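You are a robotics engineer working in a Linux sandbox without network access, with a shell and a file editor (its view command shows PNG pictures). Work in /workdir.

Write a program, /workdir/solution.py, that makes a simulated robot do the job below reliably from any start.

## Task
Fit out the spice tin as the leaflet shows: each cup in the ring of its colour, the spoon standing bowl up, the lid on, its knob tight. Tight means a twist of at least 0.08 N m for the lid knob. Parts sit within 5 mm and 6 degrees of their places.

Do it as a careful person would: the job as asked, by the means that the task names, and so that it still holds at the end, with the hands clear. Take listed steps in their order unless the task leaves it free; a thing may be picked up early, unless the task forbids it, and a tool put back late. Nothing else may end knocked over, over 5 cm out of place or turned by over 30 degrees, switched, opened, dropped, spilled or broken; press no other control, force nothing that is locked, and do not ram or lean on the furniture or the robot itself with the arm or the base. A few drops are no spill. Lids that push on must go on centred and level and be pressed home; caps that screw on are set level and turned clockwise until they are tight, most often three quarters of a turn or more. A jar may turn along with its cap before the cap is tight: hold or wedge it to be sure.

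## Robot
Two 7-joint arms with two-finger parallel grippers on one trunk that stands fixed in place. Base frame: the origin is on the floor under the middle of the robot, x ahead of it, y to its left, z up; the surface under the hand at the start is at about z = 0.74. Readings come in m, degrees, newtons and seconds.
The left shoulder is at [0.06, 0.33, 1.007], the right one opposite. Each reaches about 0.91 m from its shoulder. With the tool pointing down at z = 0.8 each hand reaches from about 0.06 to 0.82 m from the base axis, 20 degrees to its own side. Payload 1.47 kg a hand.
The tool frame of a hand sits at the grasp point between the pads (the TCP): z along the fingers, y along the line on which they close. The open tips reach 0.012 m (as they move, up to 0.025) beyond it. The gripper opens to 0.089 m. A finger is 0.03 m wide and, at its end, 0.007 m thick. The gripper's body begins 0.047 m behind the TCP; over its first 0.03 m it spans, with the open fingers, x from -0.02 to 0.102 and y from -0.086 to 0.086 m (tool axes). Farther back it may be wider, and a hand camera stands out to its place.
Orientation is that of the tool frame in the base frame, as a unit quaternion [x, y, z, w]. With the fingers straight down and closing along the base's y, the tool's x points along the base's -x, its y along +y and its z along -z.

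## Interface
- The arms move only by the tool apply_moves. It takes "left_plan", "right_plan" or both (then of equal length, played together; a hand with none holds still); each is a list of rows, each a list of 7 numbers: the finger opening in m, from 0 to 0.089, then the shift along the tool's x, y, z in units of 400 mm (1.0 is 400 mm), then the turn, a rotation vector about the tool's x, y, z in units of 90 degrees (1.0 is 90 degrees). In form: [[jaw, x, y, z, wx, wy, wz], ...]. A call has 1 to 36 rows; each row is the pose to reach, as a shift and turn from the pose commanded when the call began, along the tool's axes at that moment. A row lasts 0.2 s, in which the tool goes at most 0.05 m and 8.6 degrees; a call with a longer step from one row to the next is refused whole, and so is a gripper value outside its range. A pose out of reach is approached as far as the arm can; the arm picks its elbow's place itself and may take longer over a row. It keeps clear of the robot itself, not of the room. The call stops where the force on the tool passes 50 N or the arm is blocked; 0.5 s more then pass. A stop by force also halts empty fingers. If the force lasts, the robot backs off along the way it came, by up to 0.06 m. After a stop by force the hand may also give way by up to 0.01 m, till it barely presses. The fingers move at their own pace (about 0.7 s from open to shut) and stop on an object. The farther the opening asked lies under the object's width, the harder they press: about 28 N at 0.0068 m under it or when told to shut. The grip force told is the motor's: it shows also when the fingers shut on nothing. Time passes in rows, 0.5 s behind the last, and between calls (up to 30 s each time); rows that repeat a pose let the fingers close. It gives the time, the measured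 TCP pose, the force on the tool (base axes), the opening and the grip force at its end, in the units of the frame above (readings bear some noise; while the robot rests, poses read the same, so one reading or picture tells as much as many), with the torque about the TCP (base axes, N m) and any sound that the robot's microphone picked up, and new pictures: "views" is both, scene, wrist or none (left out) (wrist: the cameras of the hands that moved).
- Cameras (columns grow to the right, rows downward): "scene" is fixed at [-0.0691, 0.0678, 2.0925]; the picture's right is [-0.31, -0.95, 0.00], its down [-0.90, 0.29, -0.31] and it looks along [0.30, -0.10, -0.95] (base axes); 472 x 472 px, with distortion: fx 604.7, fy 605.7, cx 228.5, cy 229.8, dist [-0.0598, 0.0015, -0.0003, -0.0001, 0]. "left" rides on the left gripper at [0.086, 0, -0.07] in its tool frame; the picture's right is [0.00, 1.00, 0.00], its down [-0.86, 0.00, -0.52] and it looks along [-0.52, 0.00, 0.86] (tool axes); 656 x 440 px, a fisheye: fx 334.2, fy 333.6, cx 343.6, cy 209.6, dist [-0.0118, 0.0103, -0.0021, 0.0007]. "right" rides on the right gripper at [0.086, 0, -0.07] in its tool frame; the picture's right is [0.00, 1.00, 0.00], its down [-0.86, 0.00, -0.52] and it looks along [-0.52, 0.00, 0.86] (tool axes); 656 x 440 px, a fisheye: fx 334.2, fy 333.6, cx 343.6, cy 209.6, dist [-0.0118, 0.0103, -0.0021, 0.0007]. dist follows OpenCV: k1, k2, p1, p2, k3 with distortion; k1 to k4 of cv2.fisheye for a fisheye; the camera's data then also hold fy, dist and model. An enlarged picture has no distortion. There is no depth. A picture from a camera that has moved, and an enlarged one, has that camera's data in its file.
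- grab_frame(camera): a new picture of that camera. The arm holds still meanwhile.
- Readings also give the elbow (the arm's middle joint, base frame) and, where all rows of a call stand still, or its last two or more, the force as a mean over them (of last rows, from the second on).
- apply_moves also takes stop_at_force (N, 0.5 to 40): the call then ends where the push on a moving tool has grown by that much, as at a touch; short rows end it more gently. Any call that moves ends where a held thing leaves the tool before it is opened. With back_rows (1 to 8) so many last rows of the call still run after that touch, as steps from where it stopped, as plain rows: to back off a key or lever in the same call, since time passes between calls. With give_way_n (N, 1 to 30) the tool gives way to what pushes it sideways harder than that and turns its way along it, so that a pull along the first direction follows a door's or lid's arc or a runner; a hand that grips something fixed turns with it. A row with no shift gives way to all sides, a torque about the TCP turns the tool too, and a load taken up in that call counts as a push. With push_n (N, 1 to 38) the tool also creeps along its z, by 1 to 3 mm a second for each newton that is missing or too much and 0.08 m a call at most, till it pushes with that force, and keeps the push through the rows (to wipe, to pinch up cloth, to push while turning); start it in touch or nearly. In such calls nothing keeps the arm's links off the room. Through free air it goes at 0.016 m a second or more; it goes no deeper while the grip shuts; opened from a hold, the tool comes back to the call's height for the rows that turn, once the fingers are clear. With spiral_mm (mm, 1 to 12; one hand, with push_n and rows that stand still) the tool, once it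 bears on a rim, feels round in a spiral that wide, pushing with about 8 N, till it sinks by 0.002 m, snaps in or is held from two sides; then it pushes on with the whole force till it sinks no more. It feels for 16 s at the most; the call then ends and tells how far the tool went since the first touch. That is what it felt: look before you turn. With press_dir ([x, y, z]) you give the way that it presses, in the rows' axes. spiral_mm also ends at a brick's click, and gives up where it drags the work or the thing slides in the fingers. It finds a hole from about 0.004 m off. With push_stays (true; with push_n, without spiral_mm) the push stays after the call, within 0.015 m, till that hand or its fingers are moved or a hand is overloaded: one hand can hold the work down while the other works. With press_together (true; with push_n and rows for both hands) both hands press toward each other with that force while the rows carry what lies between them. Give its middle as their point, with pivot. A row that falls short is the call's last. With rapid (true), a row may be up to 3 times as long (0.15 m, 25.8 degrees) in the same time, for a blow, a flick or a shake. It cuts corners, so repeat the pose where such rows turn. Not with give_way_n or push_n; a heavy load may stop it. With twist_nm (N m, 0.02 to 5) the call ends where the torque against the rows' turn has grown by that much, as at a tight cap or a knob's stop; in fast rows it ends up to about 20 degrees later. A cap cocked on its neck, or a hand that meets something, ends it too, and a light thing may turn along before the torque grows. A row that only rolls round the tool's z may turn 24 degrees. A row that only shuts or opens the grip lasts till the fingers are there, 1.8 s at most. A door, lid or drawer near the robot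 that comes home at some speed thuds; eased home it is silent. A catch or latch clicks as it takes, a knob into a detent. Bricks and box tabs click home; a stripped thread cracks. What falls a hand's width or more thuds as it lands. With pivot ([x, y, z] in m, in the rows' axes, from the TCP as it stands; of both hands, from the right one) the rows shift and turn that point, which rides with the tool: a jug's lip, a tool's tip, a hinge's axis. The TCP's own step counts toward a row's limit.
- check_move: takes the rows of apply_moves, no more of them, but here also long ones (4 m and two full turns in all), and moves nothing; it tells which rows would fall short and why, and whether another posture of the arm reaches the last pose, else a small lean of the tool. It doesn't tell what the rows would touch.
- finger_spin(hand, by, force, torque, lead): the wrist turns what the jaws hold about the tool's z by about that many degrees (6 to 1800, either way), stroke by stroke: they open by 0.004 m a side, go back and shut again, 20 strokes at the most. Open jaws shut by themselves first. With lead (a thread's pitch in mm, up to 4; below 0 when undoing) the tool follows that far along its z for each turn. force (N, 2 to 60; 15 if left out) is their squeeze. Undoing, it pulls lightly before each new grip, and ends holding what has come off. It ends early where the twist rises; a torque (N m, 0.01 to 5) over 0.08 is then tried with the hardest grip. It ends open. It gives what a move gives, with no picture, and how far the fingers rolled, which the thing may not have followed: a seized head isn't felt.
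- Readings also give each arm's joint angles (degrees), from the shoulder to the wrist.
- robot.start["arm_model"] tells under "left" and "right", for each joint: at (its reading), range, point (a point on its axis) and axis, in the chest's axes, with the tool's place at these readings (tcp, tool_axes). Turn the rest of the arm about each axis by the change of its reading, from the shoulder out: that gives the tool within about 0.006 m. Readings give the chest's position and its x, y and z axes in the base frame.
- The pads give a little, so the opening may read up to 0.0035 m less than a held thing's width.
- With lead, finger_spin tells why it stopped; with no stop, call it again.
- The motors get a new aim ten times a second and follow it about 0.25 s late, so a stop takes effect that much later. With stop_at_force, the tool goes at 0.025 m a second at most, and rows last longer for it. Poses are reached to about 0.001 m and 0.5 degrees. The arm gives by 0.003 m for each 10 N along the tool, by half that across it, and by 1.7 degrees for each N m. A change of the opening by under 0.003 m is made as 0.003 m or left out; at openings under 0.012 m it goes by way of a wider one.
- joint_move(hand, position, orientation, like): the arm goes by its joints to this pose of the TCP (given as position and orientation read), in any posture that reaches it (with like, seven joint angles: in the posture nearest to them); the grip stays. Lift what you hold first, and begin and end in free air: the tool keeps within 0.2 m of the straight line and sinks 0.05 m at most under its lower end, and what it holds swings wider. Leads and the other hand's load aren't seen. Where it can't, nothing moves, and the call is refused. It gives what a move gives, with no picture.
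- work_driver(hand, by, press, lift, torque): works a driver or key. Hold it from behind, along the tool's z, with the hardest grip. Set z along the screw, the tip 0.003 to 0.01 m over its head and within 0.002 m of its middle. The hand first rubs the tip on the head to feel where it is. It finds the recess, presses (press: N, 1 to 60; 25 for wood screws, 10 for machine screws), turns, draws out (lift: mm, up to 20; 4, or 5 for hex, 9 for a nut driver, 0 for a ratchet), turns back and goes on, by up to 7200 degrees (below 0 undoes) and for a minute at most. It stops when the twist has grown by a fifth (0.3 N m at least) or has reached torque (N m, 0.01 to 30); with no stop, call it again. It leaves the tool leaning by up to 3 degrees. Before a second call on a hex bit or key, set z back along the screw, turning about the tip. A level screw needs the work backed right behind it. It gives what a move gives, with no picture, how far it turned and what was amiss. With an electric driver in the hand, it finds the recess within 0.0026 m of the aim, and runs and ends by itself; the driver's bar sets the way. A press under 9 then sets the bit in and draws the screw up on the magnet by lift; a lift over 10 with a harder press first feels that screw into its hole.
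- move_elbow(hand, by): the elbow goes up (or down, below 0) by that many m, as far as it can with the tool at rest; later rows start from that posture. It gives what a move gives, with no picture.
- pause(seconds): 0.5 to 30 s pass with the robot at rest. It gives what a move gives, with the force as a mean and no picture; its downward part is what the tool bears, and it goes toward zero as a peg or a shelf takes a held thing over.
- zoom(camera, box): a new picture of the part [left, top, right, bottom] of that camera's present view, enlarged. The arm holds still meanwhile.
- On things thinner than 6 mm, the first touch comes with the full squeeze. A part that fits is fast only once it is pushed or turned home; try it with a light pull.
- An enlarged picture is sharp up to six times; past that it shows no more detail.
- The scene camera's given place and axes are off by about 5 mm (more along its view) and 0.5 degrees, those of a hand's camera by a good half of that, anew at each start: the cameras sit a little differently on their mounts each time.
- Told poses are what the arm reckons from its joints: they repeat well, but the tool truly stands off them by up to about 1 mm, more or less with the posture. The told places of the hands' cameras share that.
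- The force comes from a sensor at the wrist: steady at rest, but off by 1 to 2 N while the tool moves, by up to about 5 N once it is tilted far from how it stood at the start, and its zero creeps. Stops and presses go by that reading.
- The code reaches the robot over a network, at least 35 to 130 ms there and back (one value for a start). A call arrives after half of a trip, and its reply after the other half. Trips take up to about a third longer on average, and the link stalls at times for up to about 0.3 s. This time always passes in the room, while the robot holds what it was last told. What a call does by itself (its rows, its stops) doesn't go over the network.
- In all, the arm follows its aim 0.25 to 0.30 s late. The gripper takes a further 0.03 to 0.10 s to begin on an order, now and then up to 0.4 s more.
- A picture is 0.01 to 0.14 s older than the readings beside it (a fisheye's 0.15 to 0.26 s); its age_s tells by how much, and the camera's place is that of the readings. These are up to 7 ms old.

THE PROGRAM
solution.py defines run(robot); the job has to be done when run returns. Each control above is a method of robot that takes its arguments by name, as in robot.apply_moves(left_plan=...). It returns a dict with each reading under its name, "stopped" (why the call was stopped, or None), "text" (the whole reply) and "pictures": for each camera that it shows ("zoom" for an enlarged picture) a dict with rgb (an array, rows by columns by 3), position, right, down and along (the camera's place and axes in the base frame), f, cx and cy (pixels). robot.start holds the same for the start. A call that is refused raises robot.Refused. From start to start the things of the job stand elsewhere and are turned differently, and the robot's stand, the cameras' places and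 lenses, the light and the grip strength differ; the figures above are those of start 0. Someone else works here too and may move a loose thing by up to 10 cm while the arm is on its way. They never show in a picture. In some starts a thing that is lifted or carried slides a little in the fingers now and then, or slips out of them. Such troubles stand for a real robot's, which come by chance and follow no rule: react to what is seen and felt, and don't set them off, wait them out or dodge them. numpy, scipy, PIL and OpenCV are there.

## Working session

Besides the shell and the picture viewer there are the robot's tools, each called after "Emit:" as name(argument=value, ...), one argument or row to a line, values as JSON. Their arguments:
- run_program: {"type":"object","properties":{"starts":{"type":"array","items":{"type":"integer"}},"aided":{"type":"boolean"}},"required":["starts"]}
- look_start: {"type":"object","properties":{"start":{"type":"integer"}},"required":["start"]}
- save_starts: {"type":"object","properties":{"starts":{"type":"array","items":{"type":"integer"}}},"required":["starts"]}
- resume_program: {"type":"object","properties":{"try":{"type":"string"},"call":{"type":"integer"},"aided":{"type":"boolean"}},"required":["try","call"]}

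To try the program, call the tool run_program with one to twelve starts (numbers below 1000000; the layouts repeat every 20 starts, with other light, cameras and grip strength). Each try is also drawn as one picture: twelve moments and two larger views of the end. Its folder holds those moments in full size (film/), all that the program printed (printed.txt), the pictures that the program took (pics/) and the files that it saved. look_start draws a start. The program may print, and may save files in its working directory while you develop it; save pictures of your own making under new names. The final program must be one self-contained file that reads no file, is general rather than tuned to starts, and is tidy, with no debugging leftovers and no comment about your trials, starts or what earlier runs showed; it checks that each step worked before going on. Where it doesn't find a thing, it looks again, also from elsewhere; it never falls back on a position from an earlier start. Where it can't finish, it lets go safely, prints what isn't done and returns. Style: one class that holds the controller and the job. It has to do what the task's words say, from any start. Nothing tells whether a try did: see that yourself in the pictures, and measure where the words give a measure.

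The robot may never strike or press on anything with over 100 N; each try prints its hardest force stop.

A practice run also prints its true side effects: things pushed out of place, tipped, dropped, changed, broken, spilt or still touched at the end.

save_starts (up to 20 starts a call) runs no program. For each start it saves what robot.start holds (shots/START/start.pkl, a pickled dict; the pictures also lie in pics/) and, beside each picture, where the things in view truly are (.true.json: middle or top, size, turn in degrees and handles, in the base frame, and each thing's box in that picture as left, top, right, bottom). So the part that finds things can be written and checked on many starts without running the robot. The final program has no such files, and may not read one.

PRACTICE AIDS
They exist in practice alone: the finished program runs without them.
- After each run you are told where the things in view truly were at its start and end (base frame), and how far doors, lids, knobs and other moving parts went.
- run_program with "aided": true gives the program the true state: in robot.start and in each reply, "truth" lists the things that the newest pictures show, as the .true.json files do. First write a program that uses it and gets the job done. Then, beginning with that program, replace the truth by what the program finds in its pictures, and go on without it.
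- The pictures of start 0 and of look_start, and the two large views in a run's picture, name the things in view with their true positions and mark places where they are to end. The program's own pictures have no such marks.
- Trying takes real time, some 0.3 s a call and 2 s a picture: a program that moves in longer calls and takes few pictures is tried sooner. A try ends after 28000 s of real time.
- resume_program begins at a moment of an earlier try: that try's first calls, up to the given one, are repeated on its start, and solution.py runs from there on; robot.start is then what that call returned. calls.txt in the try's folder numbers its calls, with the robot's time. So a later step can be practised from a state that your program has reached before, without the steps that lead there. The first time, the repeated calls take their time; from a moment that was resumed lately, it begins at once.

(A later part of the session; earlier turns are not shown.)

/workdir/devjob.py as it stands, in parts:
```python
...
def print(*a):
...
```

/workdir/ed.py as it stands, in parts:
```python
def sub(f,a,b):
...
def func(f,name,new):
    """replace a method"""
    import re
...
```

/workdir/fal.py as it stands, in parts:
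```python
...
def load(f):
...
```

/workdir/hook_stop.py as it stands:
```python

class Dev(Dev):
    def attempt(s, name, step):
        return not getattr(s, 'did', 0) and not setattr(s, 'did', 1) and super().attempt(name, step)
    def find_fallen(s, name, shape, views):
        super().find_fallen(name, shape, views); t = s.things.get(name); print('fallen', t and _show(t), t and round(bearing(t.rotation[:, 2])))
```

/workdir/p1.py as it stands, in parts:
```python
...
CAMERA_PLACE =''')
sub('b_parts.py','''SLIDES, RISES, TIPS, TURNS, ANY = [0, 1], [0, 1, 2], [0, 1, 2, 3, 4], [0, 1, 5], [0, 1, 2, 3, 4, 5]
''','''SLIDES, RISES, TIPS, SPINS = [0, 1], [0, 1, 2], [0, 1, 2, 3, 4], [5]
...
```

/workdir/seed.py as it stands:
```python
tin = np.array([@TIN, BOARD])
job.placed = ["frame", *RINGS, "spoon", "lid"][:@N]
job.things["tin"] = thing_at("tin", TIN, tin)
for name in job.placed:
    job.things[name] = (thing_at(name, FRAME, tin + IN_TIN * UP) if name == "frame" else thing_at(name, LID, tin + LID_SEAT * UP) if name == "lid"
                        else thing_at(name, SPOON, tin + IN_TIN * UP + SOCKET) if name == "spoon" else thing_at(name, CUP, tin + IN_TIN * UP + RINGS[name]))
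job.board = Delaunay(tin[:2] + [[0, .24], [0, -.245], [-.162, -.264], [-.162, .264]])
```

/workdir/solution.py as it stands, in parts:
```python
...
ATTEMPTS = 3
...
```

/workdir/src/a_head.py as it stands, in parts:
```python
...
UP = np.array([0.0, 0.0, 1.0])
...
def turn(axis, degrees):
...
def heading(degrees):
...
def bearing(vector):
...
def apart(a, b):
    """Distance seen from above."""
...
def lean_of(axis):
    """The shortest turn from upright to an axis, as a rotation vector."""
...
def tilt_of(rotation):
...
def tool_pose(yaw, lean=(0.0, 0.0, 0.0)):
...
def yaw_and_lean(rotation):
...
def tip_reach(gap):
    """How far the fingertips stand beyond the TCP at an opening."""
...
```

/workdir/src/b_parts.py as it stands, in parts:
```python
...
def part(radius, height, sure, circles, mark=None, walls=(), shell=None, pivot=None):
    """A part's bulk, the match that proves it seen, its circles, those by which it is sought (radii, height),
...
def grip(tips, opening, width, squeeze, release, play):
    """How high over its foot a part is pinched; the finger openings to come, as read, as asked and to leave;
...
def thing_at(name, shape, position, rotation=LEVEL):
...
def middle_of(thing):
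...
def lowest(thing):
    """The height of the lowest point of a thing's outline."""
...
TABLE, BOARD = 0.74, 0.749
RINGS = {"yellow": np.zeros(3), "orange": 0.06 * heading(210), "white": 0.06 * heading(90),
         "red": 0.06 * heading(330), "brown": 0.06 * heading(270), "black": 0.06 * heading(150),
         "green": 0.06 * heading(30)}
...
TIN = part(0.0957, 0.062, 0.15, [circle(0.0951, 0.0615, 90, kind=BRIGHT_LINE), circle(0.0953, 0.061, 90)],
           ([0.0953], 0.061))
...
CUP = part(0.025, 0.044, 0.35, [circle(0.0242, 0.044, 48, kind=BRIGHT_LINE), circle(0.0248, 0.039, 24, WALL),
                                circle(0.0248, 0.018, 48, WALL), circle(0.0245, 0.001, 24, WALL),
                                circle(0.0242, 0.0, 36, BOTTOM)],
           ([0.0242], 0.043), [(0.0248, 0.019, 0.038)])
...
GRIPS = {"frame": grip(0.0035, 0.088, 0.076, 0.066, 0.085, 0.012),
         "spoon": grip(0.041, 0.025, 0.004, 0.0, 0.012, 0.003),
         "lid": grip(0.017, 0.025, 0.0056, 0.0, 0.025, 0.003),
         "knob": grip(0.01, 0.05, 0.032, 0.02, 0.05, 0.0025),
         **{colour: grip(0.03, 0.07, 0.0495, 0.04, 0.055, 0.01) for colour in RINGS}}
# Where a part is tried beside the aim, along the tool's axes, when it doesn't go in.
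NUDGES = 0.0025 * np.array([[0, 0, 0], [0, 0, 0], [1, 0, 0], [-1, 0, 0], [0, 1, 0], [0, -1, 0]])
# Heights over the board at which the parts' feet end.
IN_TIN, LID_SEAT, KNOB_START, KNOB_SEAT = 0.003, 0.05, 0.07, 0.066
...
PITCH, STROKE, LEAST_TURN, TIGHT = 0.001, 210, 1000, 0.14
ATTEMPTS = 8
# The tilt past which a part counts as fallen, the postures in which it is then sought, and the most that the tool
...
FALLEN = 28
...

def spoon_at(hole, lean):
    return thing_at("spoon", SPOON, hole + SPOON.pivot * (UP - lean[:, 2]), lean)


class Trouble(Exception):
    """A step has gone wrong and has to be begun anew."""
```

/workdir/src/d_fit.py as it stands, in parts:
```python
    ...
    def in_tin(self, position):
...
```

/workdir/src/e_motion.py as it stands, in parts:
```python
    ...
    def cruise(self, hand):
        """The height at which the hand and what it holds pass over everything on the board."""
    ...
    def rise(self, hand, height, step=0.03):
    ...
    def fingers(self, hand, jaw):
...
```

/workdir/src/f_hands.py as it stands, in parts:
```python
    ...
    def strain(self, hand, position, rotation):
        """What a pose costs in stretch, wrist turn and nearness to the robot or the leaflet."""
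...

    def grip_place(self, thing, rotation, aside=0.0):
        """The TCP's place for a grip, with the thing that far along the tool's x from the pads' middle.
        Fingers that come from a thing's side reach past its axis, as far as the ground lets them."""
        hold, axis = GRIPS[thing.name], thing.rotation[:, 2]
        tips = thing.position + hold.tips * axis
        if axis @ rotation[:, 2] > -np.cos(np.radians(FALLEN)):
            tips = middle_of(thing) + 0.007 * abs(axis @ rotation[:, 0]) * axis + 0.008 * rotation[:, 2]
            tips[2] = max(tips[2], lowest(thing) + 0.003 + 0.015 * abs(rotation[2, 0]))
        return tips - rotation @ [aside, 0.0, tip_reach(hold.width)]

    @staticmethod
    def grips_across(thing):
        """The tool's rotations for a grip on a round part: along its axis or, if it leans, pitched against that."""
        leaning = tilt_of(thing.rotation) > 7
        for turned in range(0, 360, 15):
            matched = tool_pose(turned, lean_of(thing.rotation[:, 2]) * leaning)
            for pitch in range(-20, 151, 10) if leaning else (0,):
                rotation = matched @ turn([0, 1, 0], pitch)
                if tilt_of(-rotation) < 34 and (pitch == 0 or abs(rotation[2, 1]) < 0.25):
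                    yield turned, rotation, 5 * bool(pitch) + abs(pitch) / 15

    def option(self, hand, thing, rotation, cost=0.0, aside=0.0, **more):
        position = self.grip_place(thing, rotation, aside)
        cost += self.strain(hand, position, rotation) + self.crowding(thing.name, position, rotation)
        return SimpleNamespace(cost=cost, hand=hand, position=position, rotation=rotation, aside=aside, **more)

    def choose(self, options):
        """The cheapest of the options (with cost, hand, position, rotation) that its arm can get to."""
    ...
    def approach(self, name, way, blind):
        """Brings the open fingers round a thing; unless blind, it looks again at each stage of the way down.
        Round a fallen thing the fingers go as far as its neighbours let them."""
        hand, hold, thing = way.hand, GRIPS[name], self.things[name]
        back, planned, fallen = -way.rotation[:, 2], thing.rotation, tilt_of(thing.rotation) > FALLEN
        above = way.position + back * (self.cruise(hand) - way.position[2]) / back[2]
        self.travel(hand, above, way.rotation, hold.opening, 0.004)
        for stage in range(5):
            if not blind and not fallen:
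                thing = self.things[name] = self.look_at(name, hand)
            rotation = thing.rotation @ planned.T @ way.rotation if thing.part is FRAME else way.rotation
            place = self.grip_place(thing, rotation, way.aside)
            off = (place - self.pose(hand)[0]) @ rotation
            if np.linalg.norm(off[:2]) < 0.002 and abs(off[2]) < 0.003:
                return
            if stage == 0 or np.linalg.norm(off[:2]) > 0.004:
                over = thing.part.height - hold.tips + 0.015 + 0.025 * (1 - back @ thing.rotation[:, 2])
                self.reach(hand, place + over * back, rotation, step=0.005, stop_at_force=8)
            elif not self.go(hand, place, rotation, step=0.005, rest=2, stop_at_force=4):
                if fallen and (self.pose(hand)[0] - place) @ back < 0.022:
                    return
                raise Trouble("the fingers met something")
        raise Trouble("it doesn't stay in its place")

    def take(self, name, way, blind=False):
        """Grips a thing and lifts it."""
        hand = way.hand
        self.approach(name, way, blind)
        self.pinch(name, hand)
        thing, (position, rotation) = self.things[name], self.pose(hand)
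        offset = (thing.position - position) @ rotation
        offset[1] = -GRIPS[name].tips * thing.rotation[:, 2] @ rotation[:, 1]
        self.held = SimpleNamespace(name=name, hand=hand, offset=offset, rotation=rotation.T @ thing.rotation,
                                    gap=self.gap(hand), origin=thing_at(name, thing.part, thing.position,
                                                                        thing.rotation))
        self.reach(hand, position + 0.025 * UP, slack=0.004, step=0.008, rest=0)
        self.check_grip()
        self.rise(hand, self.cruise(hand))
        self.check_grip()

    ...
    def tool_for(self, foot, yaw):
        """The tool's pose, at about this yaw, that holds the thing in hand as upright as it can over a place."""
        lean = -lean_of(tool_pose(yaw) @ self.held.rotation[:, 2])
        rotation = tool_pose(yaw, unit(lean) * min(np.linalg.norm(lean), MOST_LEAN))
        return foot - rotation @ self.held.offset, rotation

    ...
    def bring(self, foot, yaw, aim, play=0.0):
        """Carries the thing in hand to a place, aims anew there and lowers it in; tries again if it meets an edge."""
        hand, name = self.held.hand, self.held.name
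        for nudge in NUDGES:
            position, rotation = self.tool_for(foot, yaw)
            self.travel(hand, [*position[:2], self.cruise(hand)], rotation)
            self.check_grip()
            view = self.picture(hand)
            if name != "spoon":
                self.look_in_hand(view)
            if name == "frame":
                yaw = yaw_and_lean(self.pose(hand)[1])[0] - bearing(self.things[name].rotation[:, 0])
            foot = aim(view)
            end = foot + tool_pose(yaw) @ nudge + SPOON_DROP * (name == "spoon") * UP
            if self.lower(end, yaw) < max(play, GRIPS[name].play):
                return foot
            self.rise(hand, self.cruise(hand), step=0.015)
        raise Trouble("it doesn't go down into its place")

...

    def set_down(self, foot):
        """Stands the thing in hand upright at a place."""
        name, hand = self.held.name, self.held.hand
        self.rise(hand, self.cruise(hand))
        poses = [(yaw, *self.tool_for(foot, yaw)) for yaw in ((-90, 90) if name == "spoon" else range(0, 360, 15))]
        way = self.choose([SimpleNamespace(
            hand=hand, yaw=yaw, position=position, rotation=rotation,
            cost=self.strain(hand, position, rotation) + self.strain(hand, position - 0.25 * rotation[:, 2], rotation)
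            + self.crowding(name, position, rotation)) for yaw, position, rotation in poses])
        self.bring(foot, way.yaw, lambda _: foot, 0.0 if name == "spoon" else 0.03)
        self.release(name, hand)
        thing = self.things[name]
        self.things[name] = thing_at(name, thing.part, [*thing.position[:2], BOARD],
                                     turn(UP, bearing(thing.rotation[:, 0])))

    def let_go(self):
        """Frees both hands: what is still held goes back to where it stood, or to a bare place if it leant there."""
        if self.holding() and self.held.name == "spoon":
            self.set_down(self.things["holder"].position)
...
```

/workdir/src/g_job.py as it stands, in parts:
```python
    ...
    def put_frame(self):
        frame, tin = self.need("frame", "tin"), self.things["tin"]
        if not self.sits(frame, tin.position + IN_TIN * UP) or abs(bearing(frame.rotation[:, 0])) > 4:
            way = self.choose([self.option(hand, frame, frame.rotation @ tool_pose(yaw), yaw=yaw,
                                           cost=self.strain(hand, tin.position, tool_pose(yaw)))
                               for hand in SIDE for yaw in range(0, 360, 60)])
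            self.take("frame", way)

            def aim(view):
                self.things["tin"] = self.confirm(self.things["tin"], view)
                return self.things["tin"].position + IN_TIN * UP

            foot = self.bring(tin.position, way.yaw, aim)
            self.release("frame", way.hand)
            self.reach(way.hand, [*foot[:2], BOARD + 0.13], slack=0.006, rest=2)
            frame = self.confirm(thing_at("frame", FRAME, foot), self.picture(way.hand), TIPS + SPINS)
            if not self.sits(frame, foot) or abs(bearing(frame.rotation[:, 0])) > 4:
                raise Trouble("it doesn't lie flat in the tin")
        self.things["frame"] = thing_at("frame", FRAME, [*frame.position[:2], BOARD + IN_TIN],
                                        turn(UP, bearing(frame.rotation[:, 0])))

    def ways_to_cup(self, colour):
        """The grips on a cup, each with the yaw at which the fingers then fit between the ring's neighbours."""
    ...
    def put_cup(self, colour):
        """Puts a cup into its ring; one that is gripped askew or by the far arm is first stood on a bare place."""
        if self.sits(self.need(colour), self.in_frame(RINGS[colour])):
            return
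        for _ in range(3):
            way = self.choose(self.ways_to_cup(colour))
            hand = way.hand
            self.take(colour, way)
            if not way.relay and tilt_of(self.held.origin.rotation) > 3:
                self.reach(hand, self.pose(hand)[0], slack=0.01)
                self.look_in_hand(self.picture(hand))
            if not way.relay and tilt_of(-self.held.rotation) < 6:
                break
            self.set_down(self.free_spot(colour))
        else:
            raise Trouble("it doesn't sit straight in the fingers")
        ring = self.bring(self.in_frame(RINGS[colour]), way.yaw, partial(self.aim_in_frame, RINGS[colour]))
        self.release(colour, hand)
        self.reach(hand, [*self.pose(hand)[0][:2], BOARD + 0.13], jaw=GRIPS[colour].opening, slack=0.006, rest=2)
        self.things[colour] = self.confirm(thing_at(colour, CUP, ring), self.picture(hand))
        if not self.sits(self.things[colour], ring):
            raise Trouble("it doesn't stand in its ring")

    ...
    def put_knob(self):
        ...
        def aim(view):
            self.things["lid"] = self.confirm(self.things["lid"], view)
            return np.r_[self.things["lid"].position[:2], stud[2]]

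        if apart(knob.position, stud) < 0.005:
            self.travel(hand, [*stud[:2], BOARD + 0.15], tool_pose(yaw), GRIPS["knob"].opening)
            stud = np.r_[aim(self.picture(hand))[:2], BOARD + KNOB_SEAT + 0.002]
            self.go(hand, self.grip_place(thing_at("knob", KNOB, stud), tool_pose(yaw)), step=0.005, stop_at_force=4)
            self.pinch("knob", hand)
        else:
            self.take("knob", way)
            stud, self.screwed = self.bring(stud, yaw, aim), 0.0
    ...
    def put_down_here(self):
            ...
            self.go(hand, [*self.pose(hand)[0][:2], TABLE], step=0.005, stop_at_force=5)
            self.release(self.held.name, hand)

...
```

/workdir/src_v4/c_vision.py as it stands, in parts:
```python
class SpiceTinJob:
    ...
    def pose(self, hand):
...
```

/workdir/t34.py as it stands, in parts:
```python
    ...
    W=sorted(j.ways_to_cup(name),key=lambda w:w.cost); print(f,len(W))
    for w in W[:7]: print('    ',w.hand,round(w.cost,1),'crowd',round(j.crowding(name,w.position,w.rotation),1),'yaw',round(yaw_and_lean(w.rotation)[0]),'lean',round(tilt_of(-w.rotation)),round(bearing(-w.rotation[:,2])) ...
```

View /workdir/runs/029_start300/film.png

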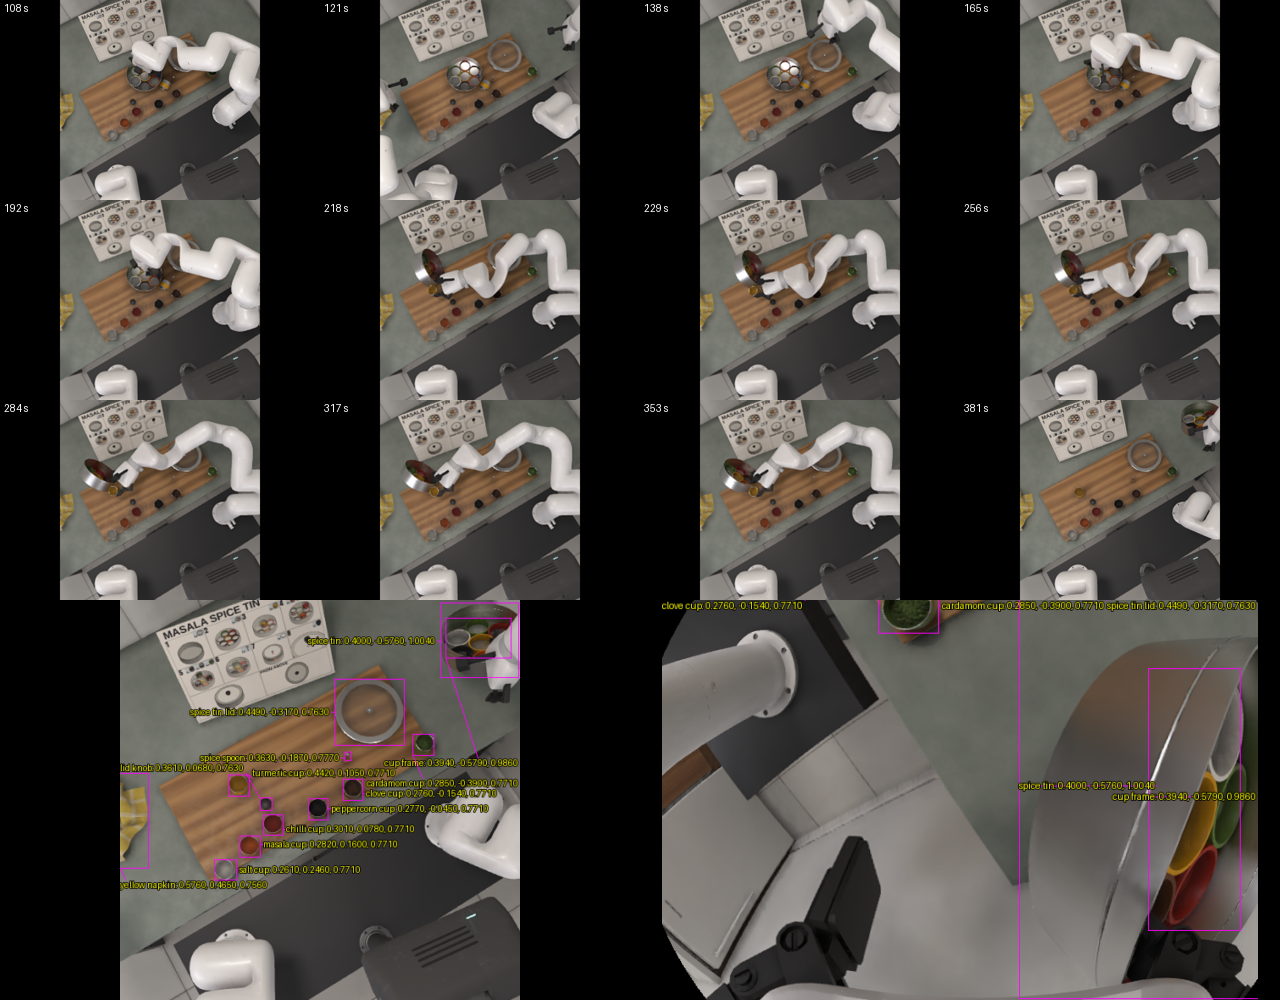

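```bash
cd /workdir && python3 t35.py runs/029_start300 175 232; grep -v survey runs/029_start300/dbg.txt | head -20; ls runs/029_start300/pics | head -60
```

```text
175.2 apply_moves right [ 0.46 -0.06  0.94] -266 [-0.  0.] [59.7, 4.0, -25.9, 117.4, 2.0, 59.1, 118.6] None 0.089
196.6 apply_moves right [ 0.38 -0.11  0.88] -119 [1. 0.] [65.6, -9.5, -31.0, 140.8, -5.1, 47.2, -22.2] None 0.0701
200.0 apply_moves right [ 0.35 -0.12  0.86] -60 [2. 1.] [72.2, -15.1, -38.4, 149.2, -11.2, 42.9, -77.2] None 0.0701
201.4 apply_moves right [ 0.35 -0.12  0.84] -60 [1. 1.] [72.7, -12.8, -39.1, 150.3, -9.9, 39.8, -78.2] None 0.0701
204.7 apply_moves right [ 0.35 -0.12  0.79] -60 [2. 1.] [75.6, -0.8, -40.9, 152.3, 2.5, 28.0, -87.6] None 0.0701
210.7 apply_moves right [ 0.35 -0.12  0.79] -60 [2. 0.] [75.6, -1.0, -40.9, 152.2, 2.4, 27.9, -87.7] None 0.0538
212.1 apply_moves right [ 0.35 -0.12  0.81] -60 [1. 1.] [74.1, -6.0, -40.1, 151.0, -3.7, 34.1, -82.9] None 0.0538
213.1 apply_moves right [ 0.35 -0.12  0.87] -60 [1. 2.] [73.2, -16.7, -38.8, 147.9, -11.8, 46.4, -76.2] None 0.0538
217.6 apply_moves right [0.44 0.11 0.87] -105 [ 63. -17.] [150.9, -81.3, -93.2, 136.2, 35.5, -34.3, -112.6] None 0.0538
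218.8 apply_moves right [0.44 0.11 0.87] -105 [ 63. -17.] [150.7, -81.4, -93.6, 136.4, 35.5, -34.2, -112.5] None 0.0538
220.0 apply_moves right [0.44 0.11 0.87] -105 [ 63. -16.] [150.8, -79.9, -93.9, 135.6, 36.6, -32.6, -112.7] None 0.0538
221.8 apply_moves right [0.44 0.11 0.85] -104 [ 63. -16.] [151.4, -82.8, -96.1, 135.6, 32.6, -33.6, -112.9] stopped in row 6 (right hand): the force on the tool changed by as much as was asked; the commanded pose now lies on the row's line, as far along as the tool got 0.0531
222.9 apply_moves right [0.44 0.11 0.85] -104 [ 63. -17.] [151.2, -82.5, -96.3, 135.7, 32.2, -33.3, -112.6] stopped in row 2 (right hand): the force on the tool changed by as much as was asked; the commanded pose now lies on the row's line, as far along as the tool got 0.0531
223.9 apply_moves right [0.44 0.11 0.87] -105 [ 63. -16.] [150.8, -79.2, -94.6, 135.9, 35.1, -32.2, -111.0] None 0.0538
225.2 apply_moves right [0.44 0.11 0.87] -105 [ 63. -17.] [150.9, -80.3, -94.3, 136.4, 33.8, -33.8, -110.8] None 0.0538
226.3 apply_moves right [0.44 0.11 0.87] -105 [ 63. -17.] [150.9, -79.9, -94.2, 136.1, 34.6, -33.2, -110.5] None 0.0538
228.2 apply_moves right [0.44 0.11 0.85] -105 [ 63. -17.] [151.4, -82.5, -96.4, 136.0, 31.1, -34.1, -110.6] stopped in row 6 (right hand): the force on the tool changed by as much as was asked; the commanded pose now lies on the row's line, as far along as the tool got 0.0531
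229.3 apply_moves right [0.44 0.11 0.85] -105 [ 63. -17.] [151.3, -82.0, -96.6, 136.0, 31.1, -33.6, -110.3] stopped in row 2 (right hand): the force on the tool changed by as much as was asked; the commanded pose now lies on the row's line, as far along as the tool got 0.0531
230.3 apply_moves right [0.44 0.11 0.87] -105 [ 63. -17.] [150.7, -79.6, -95.2, 136.4, 32.9, -32.6, -109.2] None 0.0531
231.5 apply_moves right [0.44 0.11 0.87] -105 [ 63. -17.] [150.8, -79.3, -95.0, 136.4, 33.1, -32.5, -109.0] None 0.0531
149    fit frame [ 0.4561 -0.0608  0.752 ] tilt 0.0 s 0.64/4.39
175 fallen yellow [ 0.3649 -0.1479  0.7738] tilt 88.3 s 0.43/2.45 120
175    way right 13.4 -60 True
213 set down yellow [0.44  0.11  0.749]
213    way right 2.4 -105 
219    hand [ 0.2 -2.  -0.3] yellow [0.4369 0.1101 0.8372] tilt 24.5 s 0.75/0.34
223    lower yellow 0.07 [-0.7, 1.4, 0.1]
223 early touch yellow 0.07
225    hand [ 0.1 -0.  -0.6] yellow [0.4401 0.1101 0.8382] tilt 24.4 s 0.81/0.33
229    lower yellow 0.0723 [-2.1, 1.4, 0.5]
229 early touch yellow 0.0723
232    hand [-0.  -0.2 -0.5] yellow [0.4393 0.1098 0.8374] tilt 24.4 s 0.80/0.31
236    lower yellow 0.0693 [-1.7, 0.5, 0.8]
236 early touch yellow 0.0693
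238    hand [ 0.2  0.3 -0.6] yellow [0.4406 0.1092 0.8373] tilt 24.9 s 0.79/0.32
242    lower yellow 0.0705 [-1.7, 1.3, 0.6]
242 early touch yellow 0.0705
244    hand [ 0.1  0.1 -0.5] yellow [0.4399 0.1098 0.837 ] tilt 24.4 s 0.80/0.31
248    lower yellow 0.0722 [-1.2, 1.5, 0.1]
248 early touch yellow 0.0722
077_left.json
077_left.png
078_right.json
078_right.png
084_left.json
084_left.png
086_left.json
086_left.png
088_left.json
088_left.png
091_left.json
091_left.png
093_left.json
093_left.png
097_right.json
097_right.png
099_right.json
099_right.png
101_right.json
101_right.png
104_right.json
104_right.png
106_right.json
106_right.png
109_right.json
109_right.png
111_right.json
111_right.png
114_right.json
114_right.png
129_right.json
129_right.png
135_right.json
135_right.png
142_right.json
142_right.png
148_right.json
148_right.png
155_right.json
155_right.png
161_right.json
161_right.png
170_right.json
170_right.png
176_right.json
176_right.png
183_right.json
183_right.png
189_right.json
189_right.png
195_right.json
195_right.png
202_right.json
202_right.png
211_right.json
211_right.png
218_right.json
218_right.png
224_right.json
224_right.png
```

```bash
cd /workdir && python3 - <<'E'
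from ed import *
sub('b_parts.py','''         **{colour: grip(0.03, 0.07, 0.0495, 0.04, 0.055, 0.01) for colour in RINGS}}
''','''         **{colour: grip(0.03, 0.07, 0.0495, 0.04, 0.055, 0.01) for colour in RINGS}}
# The grips on a fallen cup: across it, and by its mouth and bottom.
ACROSS, BY_ENDS = grip(0.022, 0.061, 0.0495, 0.04, 0.06, 0.03), grip(0.022, 0.055, 0.044, 0.035, 0.055, 0.03)
''')
sub('b_parts.py','''def spoon_at(hole, lean):''','''def grip_on(thing, rotation):
    """How the fingers take a thing with the tool at this rotation."""
    axis = thing.rotation[:, 2] @ rotation
    if thing.part is CUP and -axis[2] < np.cos(np.radians(FALLEN)):
        return BY_ENDS if abs(axis[1]) > 0.7 else ACROSS
    return GRIPS[thing.name]


def spoon_at(hole, lean):''')
func('f_hands.py','crowding','''
    def crowding(self, name, hold, position, rotation):
        """What it costs that the gripper, open for a thing, comes near to other things in this pose."""
        tip, half = tip_reach(hold.opening), hold.opening / 2
        finger = [(0.015, 0.007, z) for z in np.arange(0, -0.037, -0.007)] + [(0.016, 0.016, -0.036)]
        finger += [(0.008, 0.014, z) for z in np.arange(-0.008, -0.03, -0.007)] + [(0.018, 0.045, -0.052)]
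        points = [(x, side * (half + y), tip + z) for side in (-1, 1) for wide, y, z in finger
                  for x in (-wide, 0.0, wide)]
        points += [(x, y, -0.047) for x in (-0.02, 0.04, 0.1) for y in np.linspace(-0.086, 0.086, 7)]
        points += [(-0.05, y, z) for y in (-0.04, 0.0, 0.04) for z in np.arange(-0.08, -0.21, -0.03)]
        points = position + np.array(points) @ rotation.T
        room = 1.0
        for thing in self.things.values():
            if thing.name != name:
                beside = apart(points, middle_of(thing)) - thing.part.radius
                over = points[:, 2] - middle_of(thing)[2] - thing.part.height / 2
                inside = thing.part is TIN and self.in_tin(position)
                room = min(room, np.maximum(-beside if inside else beside, 2 * over).min())
        return 150 * max(0.0, 0.018 - room) + 2000 * max(0.0, 0.002 - room)
''')
func('f_hands.py','grip_place','''
    def grip_place(self, thing, rotation, aside=0.0):
        """The TCP's place for a grip, with the thing that far along the tool's x from the pads' middle.
        Fingers that come from a thing's side reach past its axis, as far as the ground lets them."""
        hold, axis = grip_on(thing, rotation), thing.rotation[:, 2]
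        tips = thing.position + hold.tips * axis
        if hold is BY_ENDS:
            tips -= 0.011 * rotation[:, 2]
        elif axis @ rotation[:, 2] > -np.cos(np.radians(FALLEN)):
            tips = middle_of(thing) + 0.007 * abs(axis @ rotation[:, 0]) * axis + 0.008 * rotation[:, 2]
            tips[2] = max(tips[2], lowest(thing) + 0.003 + 0.015 * abs(rotation[2, 0]))
        return tips - rotation @ [aside, 0.0, tip_reach(hold.width)]
''')
func('f_hands.py','grips_across','''
    def grips_on_round(thing):
        """The tool's rotations for a grip on a round part, each with its cost: along its axis or, if it leans,
        pitched against that or by its ends."""
        leaning = tilt_of(thing.rotation) > 7
        for turned in range(0, 360, 15):
            matched = tool_pose(turned, lean_of(thing.rotation[:, 2]) * leaning)
            ways = [(matched @ turn([0, 1, 0], pitch), 5 * bool(pitch) + abs(pitch) / 15)
                    for pitch in (range(-20, 151, 10) if leaning else (0,))]
            ways = [(rotation, cost) for rotation, cost in ways if cost == 0 or abs(rotation[2, 1]) < 0.25]
            if thing.part is CUP and leaning:
                ways += [(matched @ turn([1, 0, 0], side), 14) for side in (-90, 90)]
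            yield from ((turned, rotation, cost) for rotation, cost in ways if tilt_of(-rotation) < 34)
''')
sub('f_hands.py','''        position = self.grip_place(thing, rotation, aside)
        cost += self.strain(hand, position, rotation) + self.crowding(thing.name, position, rotation)
        return SimpleNamespace(cost=cost, hand=hand, position=position, rotation=rotation, aside=aside, **more)
''','''        position, hold = self.grip_place(thing, rotation, aside), grip_on(thing, rotation)
        cost += self.strain(hand, position, rotation) + self.crowding(thing.name, hold, position, rotation)
        return SimpleNamespace(cost=cost, hand=hand, position=position, rotation=rotation, aside=aside, hold=hold,
                               **more)
''')
sub('f_hands.py','''hand, hold, thing = way.hand, GRIPS[name], self.things[name]''','''hand, hold, thing = way.hand, way.hold, self.things[name]''')
sub('f_hands.py','''        self.pinch(name, hand)
        thing, (position''','''        self.pinch(hand, way.hold)
        thing, (position''')
sub('f_hands.py','''offset[1] = -GRIPS[name].tips * thing''','''offset[1] = -way.hold.tips * thing''')
sub('f_hands.py','''        self.held = SimpleNamespace(name=name, hand=hand, offset=offset, rotation=rotation.T @ thing.rotation,
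                                    gap=self.gap(hand), origin=thing_at(name, thing.part, thing.position,
                                                                        thing.rotation))
''','''        self.held = SimpleNamespace(name=name, hand=hand, hold=way.hold, gap=self.gap(hand), offset=offset,
                                    rotation=rotation.T @ thing.rotation, origin=SimpleNamespace(**vars(thing)))
''')
func('f_hands.py','pinch','''
    def pinch(self, hand, hold):
        self.fingers(hand, hold.squeeze)
        if abs(self.gap(hand) - hold.width) > (0.0035 if hold.squeeze else 0.0025):
            raise Trouble("the fingers didn't shut on it")
''')
sub('f_hands.py','''        lean = -lean_of(tool_pose(yaw) @ self.held.rotation[:, 2])
''','''        lean = -lean_of(tool_pose(yaw) @ self.held.rotation[:, 2]) * (self.held.hold is not BY_ENDS)
''')
sub('f_hands.py','max(play, GRIPS[name].play)','max(play, self.held.hold.play)')
func('f_hands.py','release','''
    def release(self, hand, hold):
        self.held = None
        self.fingers(hand, hold.release)
        self.rise(hand, self.pose(hand)[0][2] + 0.025, step=0.01)
''')
func('f_hands.py','set_down','''
    def set_down(self, foot):
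        """Puts the thing in hand down at a place, standing if the grip on it allows that."""
        name, hand, hold = self.held.name, self.held.hand, self.held.hold
        self.rise(hand, self.cruise(hand))
        poses = [(yaw, *self.tool_for(foot, yaw)) for yaw in ((-90, 90) if name == "spoon" else range(0, 360, 15))]
        way = self.choose([SimpleNamespace(
            hand=hand, yaw=yaw, position=position, rotation=rotation,
            cost=self.strain(hand, position, rotation) + self.strain(hand, position - 0.25 * rotation[:, 2], rotation)
            + self.crowding(name, hold, position + 0.02 * UP * (hold is BY_ENDS), rotation))
            for yaw, position, rotation in poses])
        self.bring(foot, way.yaw, lambda _: foot, 0.0 if name == "spoon" else 0.03)
        self.release(hand, hold)
        thing = self.things[name]
        if tilt_of(thing.rotation) < 45:
            self.things[name] = thing_at(name, thing.part, [*thing.position[:2], BOARD],
                                         turn(UP, bearing(thing.rotation[:, 0])))
''')
import re
s=open('src/g_job.py').read()
s=s.replace('self.release("frame", way.hand)','self.release(way.hand, way.hold)').replace('self.release(colour, hand)','self.release(hand, way.hold)')
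s=re.sub(r'self\.release\("(spoon|lid|knob)", hand\)','self.release(hand, way.hold)',s)
s=s.replace('self.release(self.held.name, hand)','self.release(hand, self.held.hold)').replace('self.pinch("knob", hand)','self.pinch(hand, GRIPS["knob"])').replace('grips_across','grips_on_round')
s=s.replace('''        for _ in range(3):
            way = self.choose(self.ways_to_cup(colour))''','''        for _ in range(4):
            way = self.choose(self.ways_to_cup(colour))''')
open('src/g_job.py','w').write(s)
E
grep -n "release(\|pinch(" src/*.py; sed -i 's/j.crowding(name,w.position/j.crowding(name,w.hold,w.position/; s/for w in W\[:7\]: print(/for w in W[:4]: print(w.hold.width,/' t34.py; python3 t34.py; python3 - <<'E'
import pickle,glob,numpy as np
g=[]
for r in sorted(glob.glob('/workdir/runs/024_*')):
    f=open(r+'/log.pkl','rb')
    while 1:
        try: n,kw,o=pickle.load(f)
        except EOFError: break
        for h in('left','right'):
            p=kw.get(h+'_plan')
            if n=='apply_moves' and p and len(p)==3 and not any(p[0][1:]) and 'push_n' not in kw and p[0][0] in(.04,.066,.02,0.): g.append((p[0][0],o[h+'_finger_gap']))
g=np.array(g)
for k in(.04,.066,.02,0): v=g[g[:,0]==k,1]; print(k,len(v),np.percentile(v,[0,2,10,50,90,98,100]).round(4))
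E
```

```text
src/f_hands.py:129:        self.pinch(hand, way.hold)
src/f_hands.py:140:    def pinch(self, hand, hold):
src/f_hands.py:202:    def release(self, hand, hold):
src/f_hands.py:231:        self.release(hand, hold)
src/g_job.py:126:            self.release(way.hand, way.hold)
src/g_job.py:165:        self.release(hand, way.hold)
src/g_job.py:215:            self.release(hand, way.hold)
src/g_job.py:246:        self.release(hand, way.hold)
src/g_job.py:273:            self.pinch(hand, GRIPS["knob"])
src/g_job.py:279:        self.release(hand, way.hold)
src/g_job.py:299:            self.pinch(hand, GRIPS["knob"])
src/g_job.py:331:            self.release(hand, self.held.hold)
024_240_3 44
0.0495      left 25.0 crowd 14.7 yaw -187 lean 10 73 [0.413, -0.026, 0.801]
0.0495      left 25.1 crowd 15.4 yaw -187 lean 15 33 [0.415, -0.026, 0.8]
0.0495      right 25.4 crowd 14.7 yaw -187 lean 10 73 [0.413, -0.026, 0.801]
0.0495      right 25.5 crowd 15.4 yaw -187 lean 15 33 [0.415, -0.026, 0.8]
025_301 44
0.0495      right 32.7 crowd 20.6 yaw -48 lean 15 121 [0.497, -0.12, 0.799]
0.0495      right 34.1 crowd 21.2 yaw -48 lean 6 101 [0.499, -0.121, 0.799]
0.0495      right 34.4 crowd 20.2 yaw -45 lean 19 -85 [0.5, -0.128, 0.798]
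0.0495      right 35.7 crowd 20.8 yaw -44 lean 27 -71 [0.502, -0.13, 0.798]
025_302 50
0.0495      right 35.7 crowd 25.8 yaw -195 lean 7 165 [0.563, -0.219, 0.801]
0.0495      right 35.8 crowd 26.3 yaw -195 lean 3 -15 [0.565, -0.22, 0.801]
0.0495      right 36.2 crowd 25.6 yaw -195 lean 17 165 [0.561, -0.218, 0.8]
0.0495      right 36.4 crowd 25.1 yaw -195 lean 27 165 [0.559, -0.218, 0.799]
025_306 96
0.0495      right 30.2 crowd 30.0 yaw -90 lean 33 -59 [0.414, -0.062, 0.806]
0.0495      left 31.6 crowd 30.0 yaw -90 lean 33 -59 [0.414, -0.062, 0.806]
0.0495      right 33.6 crowd 33.5 yaw -105 lean 33 -59 [0.413, -0.062, 0.807]
0.0495      left 34.3 crowd 33.5 yaw -105 lean 33 -59 [0.413, -0.062, 0.807]
025_300 48
0.044      left 14.1 crowd 0.0 yaw 31 lean 16 -149 [0.346, -0.134, 0.807]
0.044      right 14.2 crowd 0.0 yaw -149 lean 31 -149 [0.339, -0.138, 0.804]
0.044      left 14.2 crowd 0.0 yaw 31 lean 31 -149 [0.339, -0.138, 0.804]
0.044      right 14.2 crowd 0.0 yaw -149 lean 16 -149 [0.346, -0.134, 0.807]
025_307 48
0.0495      right 15.9 crowd 0.0 yaw -255 lean 30 -77 [0.458, -0.218, 0.78]
0.0495      right 16.0 crowd 0.0 yaw -270 lean 30 -92 [0.456, -0.218, 0.78]
0.0495      right 16.5 crowd 0.4 yaw -45 lean 31 136 [0.451, -0.206, 0.78]
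0.0495      right 16.5 crowd 0.0 yaw 75 lean 30 -107 [0.454, -0.218, 0.78]
0.04 86 [0.0483 0.0483 0.0484 0.0496 0.05   0.0502 0.0502]
0.066 12 [0.0763 0.0763 0.0763 0.0764 0.0765 0.0765 0.0765]
0.02 88 [0.0307 0.0307 0.0308 0.0315 0.032  0.0321 0.0321]
0 22 [0.0039 0.0039 0.004  0.0046 0.0056 0.0057 0.0057]
```

```bash
cd /workdir && python3 - <<'E'
from ed import *
sub('b_parts.py','''    axis = thing.rotation[:, 2] @ rotation
    if thing.part is CUP and -axis[2] < np.cos(np.radians(FALLEN)):
        return BY_ENDS if abs(axis[1]) > 0.7 else ACROSS
''','''    if thing.part is CUP and tilt_of(thing.rotation) > FALLEN:
        return BY_ENDS if abs(thing.rotation[:, 2] @ rotation[:, 1]) > 0.7 else ACROSS
''')
sub('b_parts.py','grip(0.022, 0.061, 0.0495','grip(0.03, 0.059, 0.0495')
sub('f_hands.py','''            if thing.part is CUP and leaning:
                ways += [(matched @ turn([1, 0, 0], side), 14) for side in (-90, 90)]
''','''            if thing.part is CUP and leaning:
                ends = [matched @ turn([1, 0, 0], side) for side in (-90, 90)]
                ways += [(rotation, 14 + tilt_of(-rotation) / 15) for rotation in ends]
''')
E
cat > t34.py <<'E'
from fal import *
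G={'024_240_3':(82,-5),'025_301':(95,132),'025_302':(63,-15),'025_306':(33,-59),'025_300':(90,121),'025_307':(179,0)}
for f,(tilt,d) in G.items():
    j,vs,name,t=load(f); c=np.array(t['centre']); R=turn(heading(d+90),tilt); j.things[name]=thing_at(name,CUP,c-.022*R[:,2],R)
    W=sorted(j.ways_to_cup(name),key=lambda w:w.cost); print(f,len(W),(c-j.things['tin'].position).round(3),j.placed)
    for w in [w for w in W if w.hold is not BY_ENDS][:2]+[w for w in W if w.hold is BY_ENDS][:2]:
        T=j.things; cr={}
        for k in T:
            j.things={**{'tin':thing_at('tin',TIN,T['tin'].position-.2*UP)},k:T[k]}; v=j.crowding(name,w.hold,w.position,w.rotation)
            if v>.5: cr[k]=round(v,1)
        j.things=T
        print('    ',w.hold.width,w.hand,round(w.cost,1),'crowd',cr,'yaw',round(yaw_and_lean(w.rotation)[0]),'lean',round(tilt_of(-w.rotation)),round(bearing(-w.rotation[:,2])),w.position.round(3).tolist())
E
python3 t34.py
```

```text
024_240_3 44 [-0.05  0.03  0.04] ['frame', 'yellow', 'orange', 'white', 'red', 'brown']
     0.0495 left 23.3 crowd {'tin': np.float64(12.9), 'frame': np.float64(1.2), 'yellow': np.float64(1.5), 'orange': np.float64(11.5), 'white': np.float64(5.1)} yaw -187 lean 10 73 [0.413, -0.026, 0.801]
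     0.0495 right 23.7 crowd {'tin': np.float64(12.9), 'frame': np.float64(1.2), 'yellow': np.float64(1.5), 'orange': np.float64(11.5), 'white': np.float64(5.1)} yaw -187 lean 10 73 [0.413, -0.026, 0.801]
     0.044 left 35.6 crowd {'tin': np.float64(20.1), 'yellow': np.float64(4.8)} yaw 86 lean 21 -116 [0.399, -0.039, 0.817]
     0.044 right 35.6 crowd {'tin': np.float64(20.1), 'yellow': np.float64(4.8)} yaw -94 lean 21 -116 [0.399, -0.039, 0.817]
025_301 44 [-0.05  0.03  0.04] ['frame', 'yellow', 'orange', 'white']
     0.0495 right 31.4 crowd {'tin': np.float64(17.3), 'frame': np.float64(1.3), 'orange': np.float64(0.8), 'white': np.float64(19.2)} yaw -48 lean 15 121 [0.497, -0.12, 0.799]
     0.0495 right 32.6 crowd {'tin': np.float64(11.3), 'frame': np.float64(0.6), 'orange': np.float64(0.7), 'white': np.float64(19.7)} yaw -48 lean 6 101 [0.499, -0.121, 0.799]
     0.044 right 40.4 crowd {'tin': np.float64(23.5), 'yellow': np.float64(7.0)} yaw -139 lean 19 57 [0.51, -0.119, 0.818]
     0.044 right 41.8 crowd {'tin': np.float64(25.8), 'yellow': np.float64(1.6), 'orange': np.float64(1.1)} yaw -138 lean 6 101 [0.503, -0.125, 0.819]
025_302 50 [ 0.   -0.06  0.03] ['frame', 'yellow', 'orange', 'white', 'red']
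     0.0495 right 33.7 crowd {'tin': np.float64(23.8), 'yellow': np.float64(18.4), 'red': np.float64(20.0)} yaw -195 lean 7 165 [0.563, -0.219, 0.801]
     0.0495 right 33.8 crowd {'tin': np.float64(24.2), 'yellow': np.float64(18.8), 'red': np.float64(18.5)} yaw -195 lean 3 -15 [0.565, -0.22, 0.801]
     0.044 right 50.0 crowd {'tin': np.float64(23.7), 'frame': np.float64(0.7), 'orange': np.float64(33.9)} yaw -109 lean 31 134 [0.547, -0.205, 0.813]
     0.044 right 50.8 crowd {'tin': np.float64(21.2), 'orange': np.float64(35.0)} yaw -105 lean 27 165 [0.544, -0.214, 0.814]
025_306 96 [-0.05 -0.03  0.03] ['frame', 'yellow']
     0.0495 right 24.4 crowd {'tin': np.float64(24.3), 'frame': np.float64(1.8), 'yellow': np.float64(2.2)} yaw -90 lean 33 -59 [0.414, -0.062, 0.806]
     0.0495 left 25.8 crowd {'tin': np.float64(24.3), 'frame': np.float64(1.8), 'yellow': np.float64(2.2)} yaw -90 lean 33 -59 [0.414, -0.062, 0.806]
025_300 48 [-0.1  -0.07  0.03] ['frame']
     0.0495 right 51.6 crowd {'tin': np.float64(42.1), 'frame': np.float64(13.7)} yaw -59 lean 30 123 [0.347, -0.118, 0.787]
     0.0495 right 52.3 crowd {'tin': np.float64(41.5), 'frame': np.float64(12.2)} yaw -59 lean 10 127 [0.349, -0.121, 0.789]
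     0.044 left 14.4 crowd {} yaw 31 lean 1 -149 [0.353, -0.129, 0.808]
     0.044 right 14.6 crowd {} yaw -149 lean 1 -149 [0.353, -0.129, 0.808]
025_307 48 [-0.15 -0.1   0.02] ['frame']
     0.0495 right 15.9 crowd {} yaw -255 lean 30 -77 [0.458, -0.218, 0.78]
     0.0495 right 16.0 crowd {} yaw -270 lean 30 -92 [0.456, -0.218, 0.78]
```

```bash
cd /workdir; HOOK=hook_stop.py python3 mk.py 1 0.456,-0.06 && sed -i 's/^ATTEMPTS = 8/ATTEMPTS = 3/' solution.py
```

```text
(no output)
```

Emit:
resume_program(
  try="025_start300",
  call=58,
  aided=true,
)

```text
start 300: the program ran to its end; ended at 294 s after 87 calls; force stops 0; side effects: none; picture: runs/030_start300/film.png
truly, at the start (base frame, m): cup frame middle [0.456, 0.18, 0.757], turned -90.0 degrees; turmeric cup middle [0.253, -0.25, 0.771], turned 150.0 degrees; chilli cup middle [0.301, 0.078, 0.771], turned -93.0 degrees; cardamom cup middle [0.285, -0.39, 0.771], turned 126.0 degrees; salt cup middle [0.261, 0.246, 0.771], turned 64.0 degrees; peppercorn cup middle [0.277, -0.045, 0.771], turned -178.0 degrees; masala cup middle [0.282, 0.16, 0.771], turned 97.0 degrees; clove cup middle [0.276, -0.154, 0.771], turned 75.0 degrees; spice spoon middle [0.361, -0.185, 0.777], turned -90.0 degrees; spice tin lid middle [0.449, -0.317, 0.763], turned -176.0 degrees; lid knob middle [0.361, 0.068, 0.763], turned -90.0 degrees; spice tin middle [0.456, -0.06, 0.78], turned -90.0 degrees; spice board middle [0.406, -0.06, 0.751], turned -90.0 degrees; spice tin leaflet middle [0.73, -0.104, 0.873], turned -99.0 degrees; yellow napkin middle [0.576, 0.465, 0.756], its own corners [[0.616, 0.5, 0.741], [0.66, 0.397, 0.75], [0.582, 0.336, 0.741], [0.443, 0.573, 0.741]], 34%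 lying open
truly, at the end (base frame, m): cup frame middle [0.456, -0.061, 0.76], turned -90.0 degrees; turmeric cup middle [0.456, -0.06, 0.774], turned 10.0 degrees; chilli cup middle [0.301, 0.078, 0.771], turned -93.0 degrees; cardamom cup middle [0.285, -0.39, 0.771], turned 126.0 degrees; salt cup middle [0.261, 0.246, 0.771], turned 64.0 degrees; peppercorn cup middle [0.277, -0.045, 0.771], turned -178.0 degrees; masala cup middle [0.282, 0.16, 0.771], turned 97.0 degrees; clove cup middle [0.276, -0.154, 0.771], turned 75.0 degrees; spice spoon middle [0.363, -0.187, 0.777], turned -86.0 degrees; spice tin lid middle [0.449, -0.317, 0.763], turned -176.0 degrees; lid knob middle [0.361, 0.068, 0.763], turned -90.0 degrees; yellow napkin middle [0.576, 0.465, 0.756], its own corners [[0.616, 0.5, 0.741], [0.66, 0.397, 0.75], [0.582, 0.336, 0.741], [0.443, 0.573, 0.741]], 34% lying open
176 fallen yellow [ 0.3645 -0.1482  0.7737] tilt 88.4 s 0.46/2.48 120
209 set down yellow [0.44  0.105 0.749]
220 early touch yellow 0.0263
237 set down yellow [0.44  0.105 0.749]
294 Not done: orange, white, red, brown, black, green, spoon, lid, knob
```

```bash
cd /workdir && cat > rs.sh <<'E'
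HOOK=hook_stop.py python3 mk.py $1 $2 && sed -i "s/^ATTEMPTS = 8/ATTEMPTS = ${3:-4}/" solution.py
E
sh rs.sh 6 0.456,-0.06; grep -o "spice tin middle[^;]*" runs/024_start240/*.txt | head -2; python3 - <<'E'
import pickle
print(pickle.load(open('/workdir/fallen/024_240_3.pkl','rb'))[3]['spice tin']['centre'])
E
```

```text
[0.456, -0.06, 0.78]
```

Emit:
resume_program(
  try="024_start240",
  call=148,
  aided=true,
)

```text
start 240: the program ran to its end; ended at 384 s after 69 calls; force stops 0; side effects: none; picture: runs/031_start240/film.png
truly, at the start (base frame, m): cup frame middle [0.456, 0.18, 0.757], turned -90.0 degrees; turmeric cup middle [0.253, -0.25, 0.771], turned 150.0 degrees; chilli cup middle [0.301, 0.078, 0.771], turned -93.0 degrees; cardamom cup middle [0.285, -0.39, 0.771], turned 126.0 degrees; salt cup middle [0.261, 0.246, 0.771], turned 64.0 degrees; peppercorn cup middle [0.277, -0.045, 0.771], turned -178.0 degrees; masala cup middle [0.282, 0.16, 0.771], turned 97.0 degrees; clove cup middle [0.276, -0.154, 0.771], turned 75.0 degrees; spice spoon middle [0.361, -0.185, 0.777], turned -90.0 degrees; spice tin lid middle [0.449, -0.317, 0.763], turned -176.0 degrees; lid knob middle [0.361, 0.068, 0.763], turned -90.0 degrees; spice tin middle [0.456, -0.06, 0.78], turned -90.0 degrees; spice board middle [0.406, -0.06, 0.751], turned -90.0 degrees; spice tin leaflet middle [0.73, -0.104, 0.873], turned -99.0 degrees; yellow napkin middle [0.576, 0.465, 0.756], its own corners [[0.616, 0.5, 0.741], [0.66, 0.397, 0.75], [0.582, 0.336, 0.741], [0.443, 0.573, 0.741]], 34% lying open
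truly, at the end (base frame, m): cup frame middle [0.458, -0.059, 0.76], turned -91.0 degrees; turmeric cup middle [0.457, -0.059, 0.774], turned 150.0 degrees; chilli cup middle [0.509, -0.089, 0.774], turned -94.0 degrees; cardamom cup middle [0.285, -0.39, 0.771], turned 126.0 degrees; salt cup middle [0.458, 0.001, 0.774], turned 65.0 degrees; peppercorn cup middle [0.406, -0.028, 0.774], turned 74.0 degrees; masala cup middle [0.405, -0.088, 0.774], turned 66.0 degrees; clove cup middle [0.457, -0.118, 0.774], turned 74.0 degrees; spice spoon middle [0.361, -0.185, 0.777], turned -90.0 degrees; spice tin lid middle [0.449, -0.317, 0.763], turned -176.0 degrees; lid knob middle [0.361, 0.068, 0.763], turned -90.0 degrees; yellow napkin middle [0.576, 0.465, 0.756], its own corners [[0.616, 0.5, 0.741], [0.66, 0.397, 0.75], [0.582, 0.336, 0.741], [0.443, 0.573, 0.741]], 34% lying open
300 fallen black [ 0.3841 -0.0264  0.7823] tilt 81.1 s 0.34/3.14 -4
338 set down black [0.44  0.105 0.749]
384 Not done: green, spoon, lid, knob
```

```bash
cd /workdir; sh rs.sh 4 0.556,-0.16
```

```text
(no output)
```

Emit:
resume_program(
  try="025_start301",
  call=139,
  aided=true,
)

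```text
start 301: the program ran to its end; ended at 636 s after 135 calls; force stops 0; side effects: none; picture: runs/032_start301/film.png
truly, at the start (base frame, m): cup frame middle [0.556, 0.08, 0.757], turned -90.0 degrees; turmeric cup middle [0.341, -0.323, 0.769], turned 20.0 degrees; chilli cup middle [0.357, -0.069, 0.771], turned -161.0 degrees; cardamom cup middle [0.364, -0.414, 0.771], turned -7.0 degrees; salt cup middle [0.357, 0.168, 0.771], turned -87.0 degrees; peppercorn cup middle [0.394, -0.16, 0.771], turned -90.0 degrees; masala cup middle [0.387, 0.01, 0.771], turned -166.0 degrees; clove cup middle [0.394, -0.248, 0.771], turned -90.0 degrees; spice spoon middle [0.461, -0.285, 0.777], turned -90.0 degrees; spice tin lid middle [0.556, -0.405, 0.763], turned -90.0 degrees; lid knob middle [0.461, -0.032, 0.763], turned -90.0 degrees; spice board middle [0.506, -0.16, 0.751], turned -90.0 degrees; spice tin middle [0.556, -0.16, 0.78], turned -90.0 degrees
truly, at the end (base frame, m): cup frame middle [0.556, -0.158, 0.76], turned -90.0 degrees; turmeric cup middle [0.556, -0.159, 0.774], turned 15.0 degrees; chilli cup middle [0.504, -0.128, 0.785], turned -134.0 degrees; cardamom cup middle [0.364, -0.414, 0.771], turned -7.0 degrees; salt cup middle [0.557, -0.099, 0.774], turned -83.0 degrees; peppercorn cup middle [0.394, -0.16, 0.771], turned -90.0 degrees; masala cup middle [0.504, -0.188, 0.774], turned -165.0 degrees; clove cup middle [0.394, -0.248, 0.771], turned -90.0 degrees; spice spoon middle [0.461, -0.285, 0.777], turned -90.0 degrees; spice tin lid middle [0.556, -0.405, 0.763], turned -90.0 degrees; lid knob middle [0.461, -0.032, 0.763], turned -90.0 degrees
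322 fallen None None
322 Step 'red': red is not found.
417 fallen None None
417 Step 'red': red is not found.
510 fallen None None
510 Step 'red': red is not found.
603 fallen red [ 0.4767 -0.0988  0.7806] tilt 83.2 s 0.33/2.54 -47
627 Step 'red': the fingers met something.
636 Not done: red, brown, black, green, spoon, lid, knob
```

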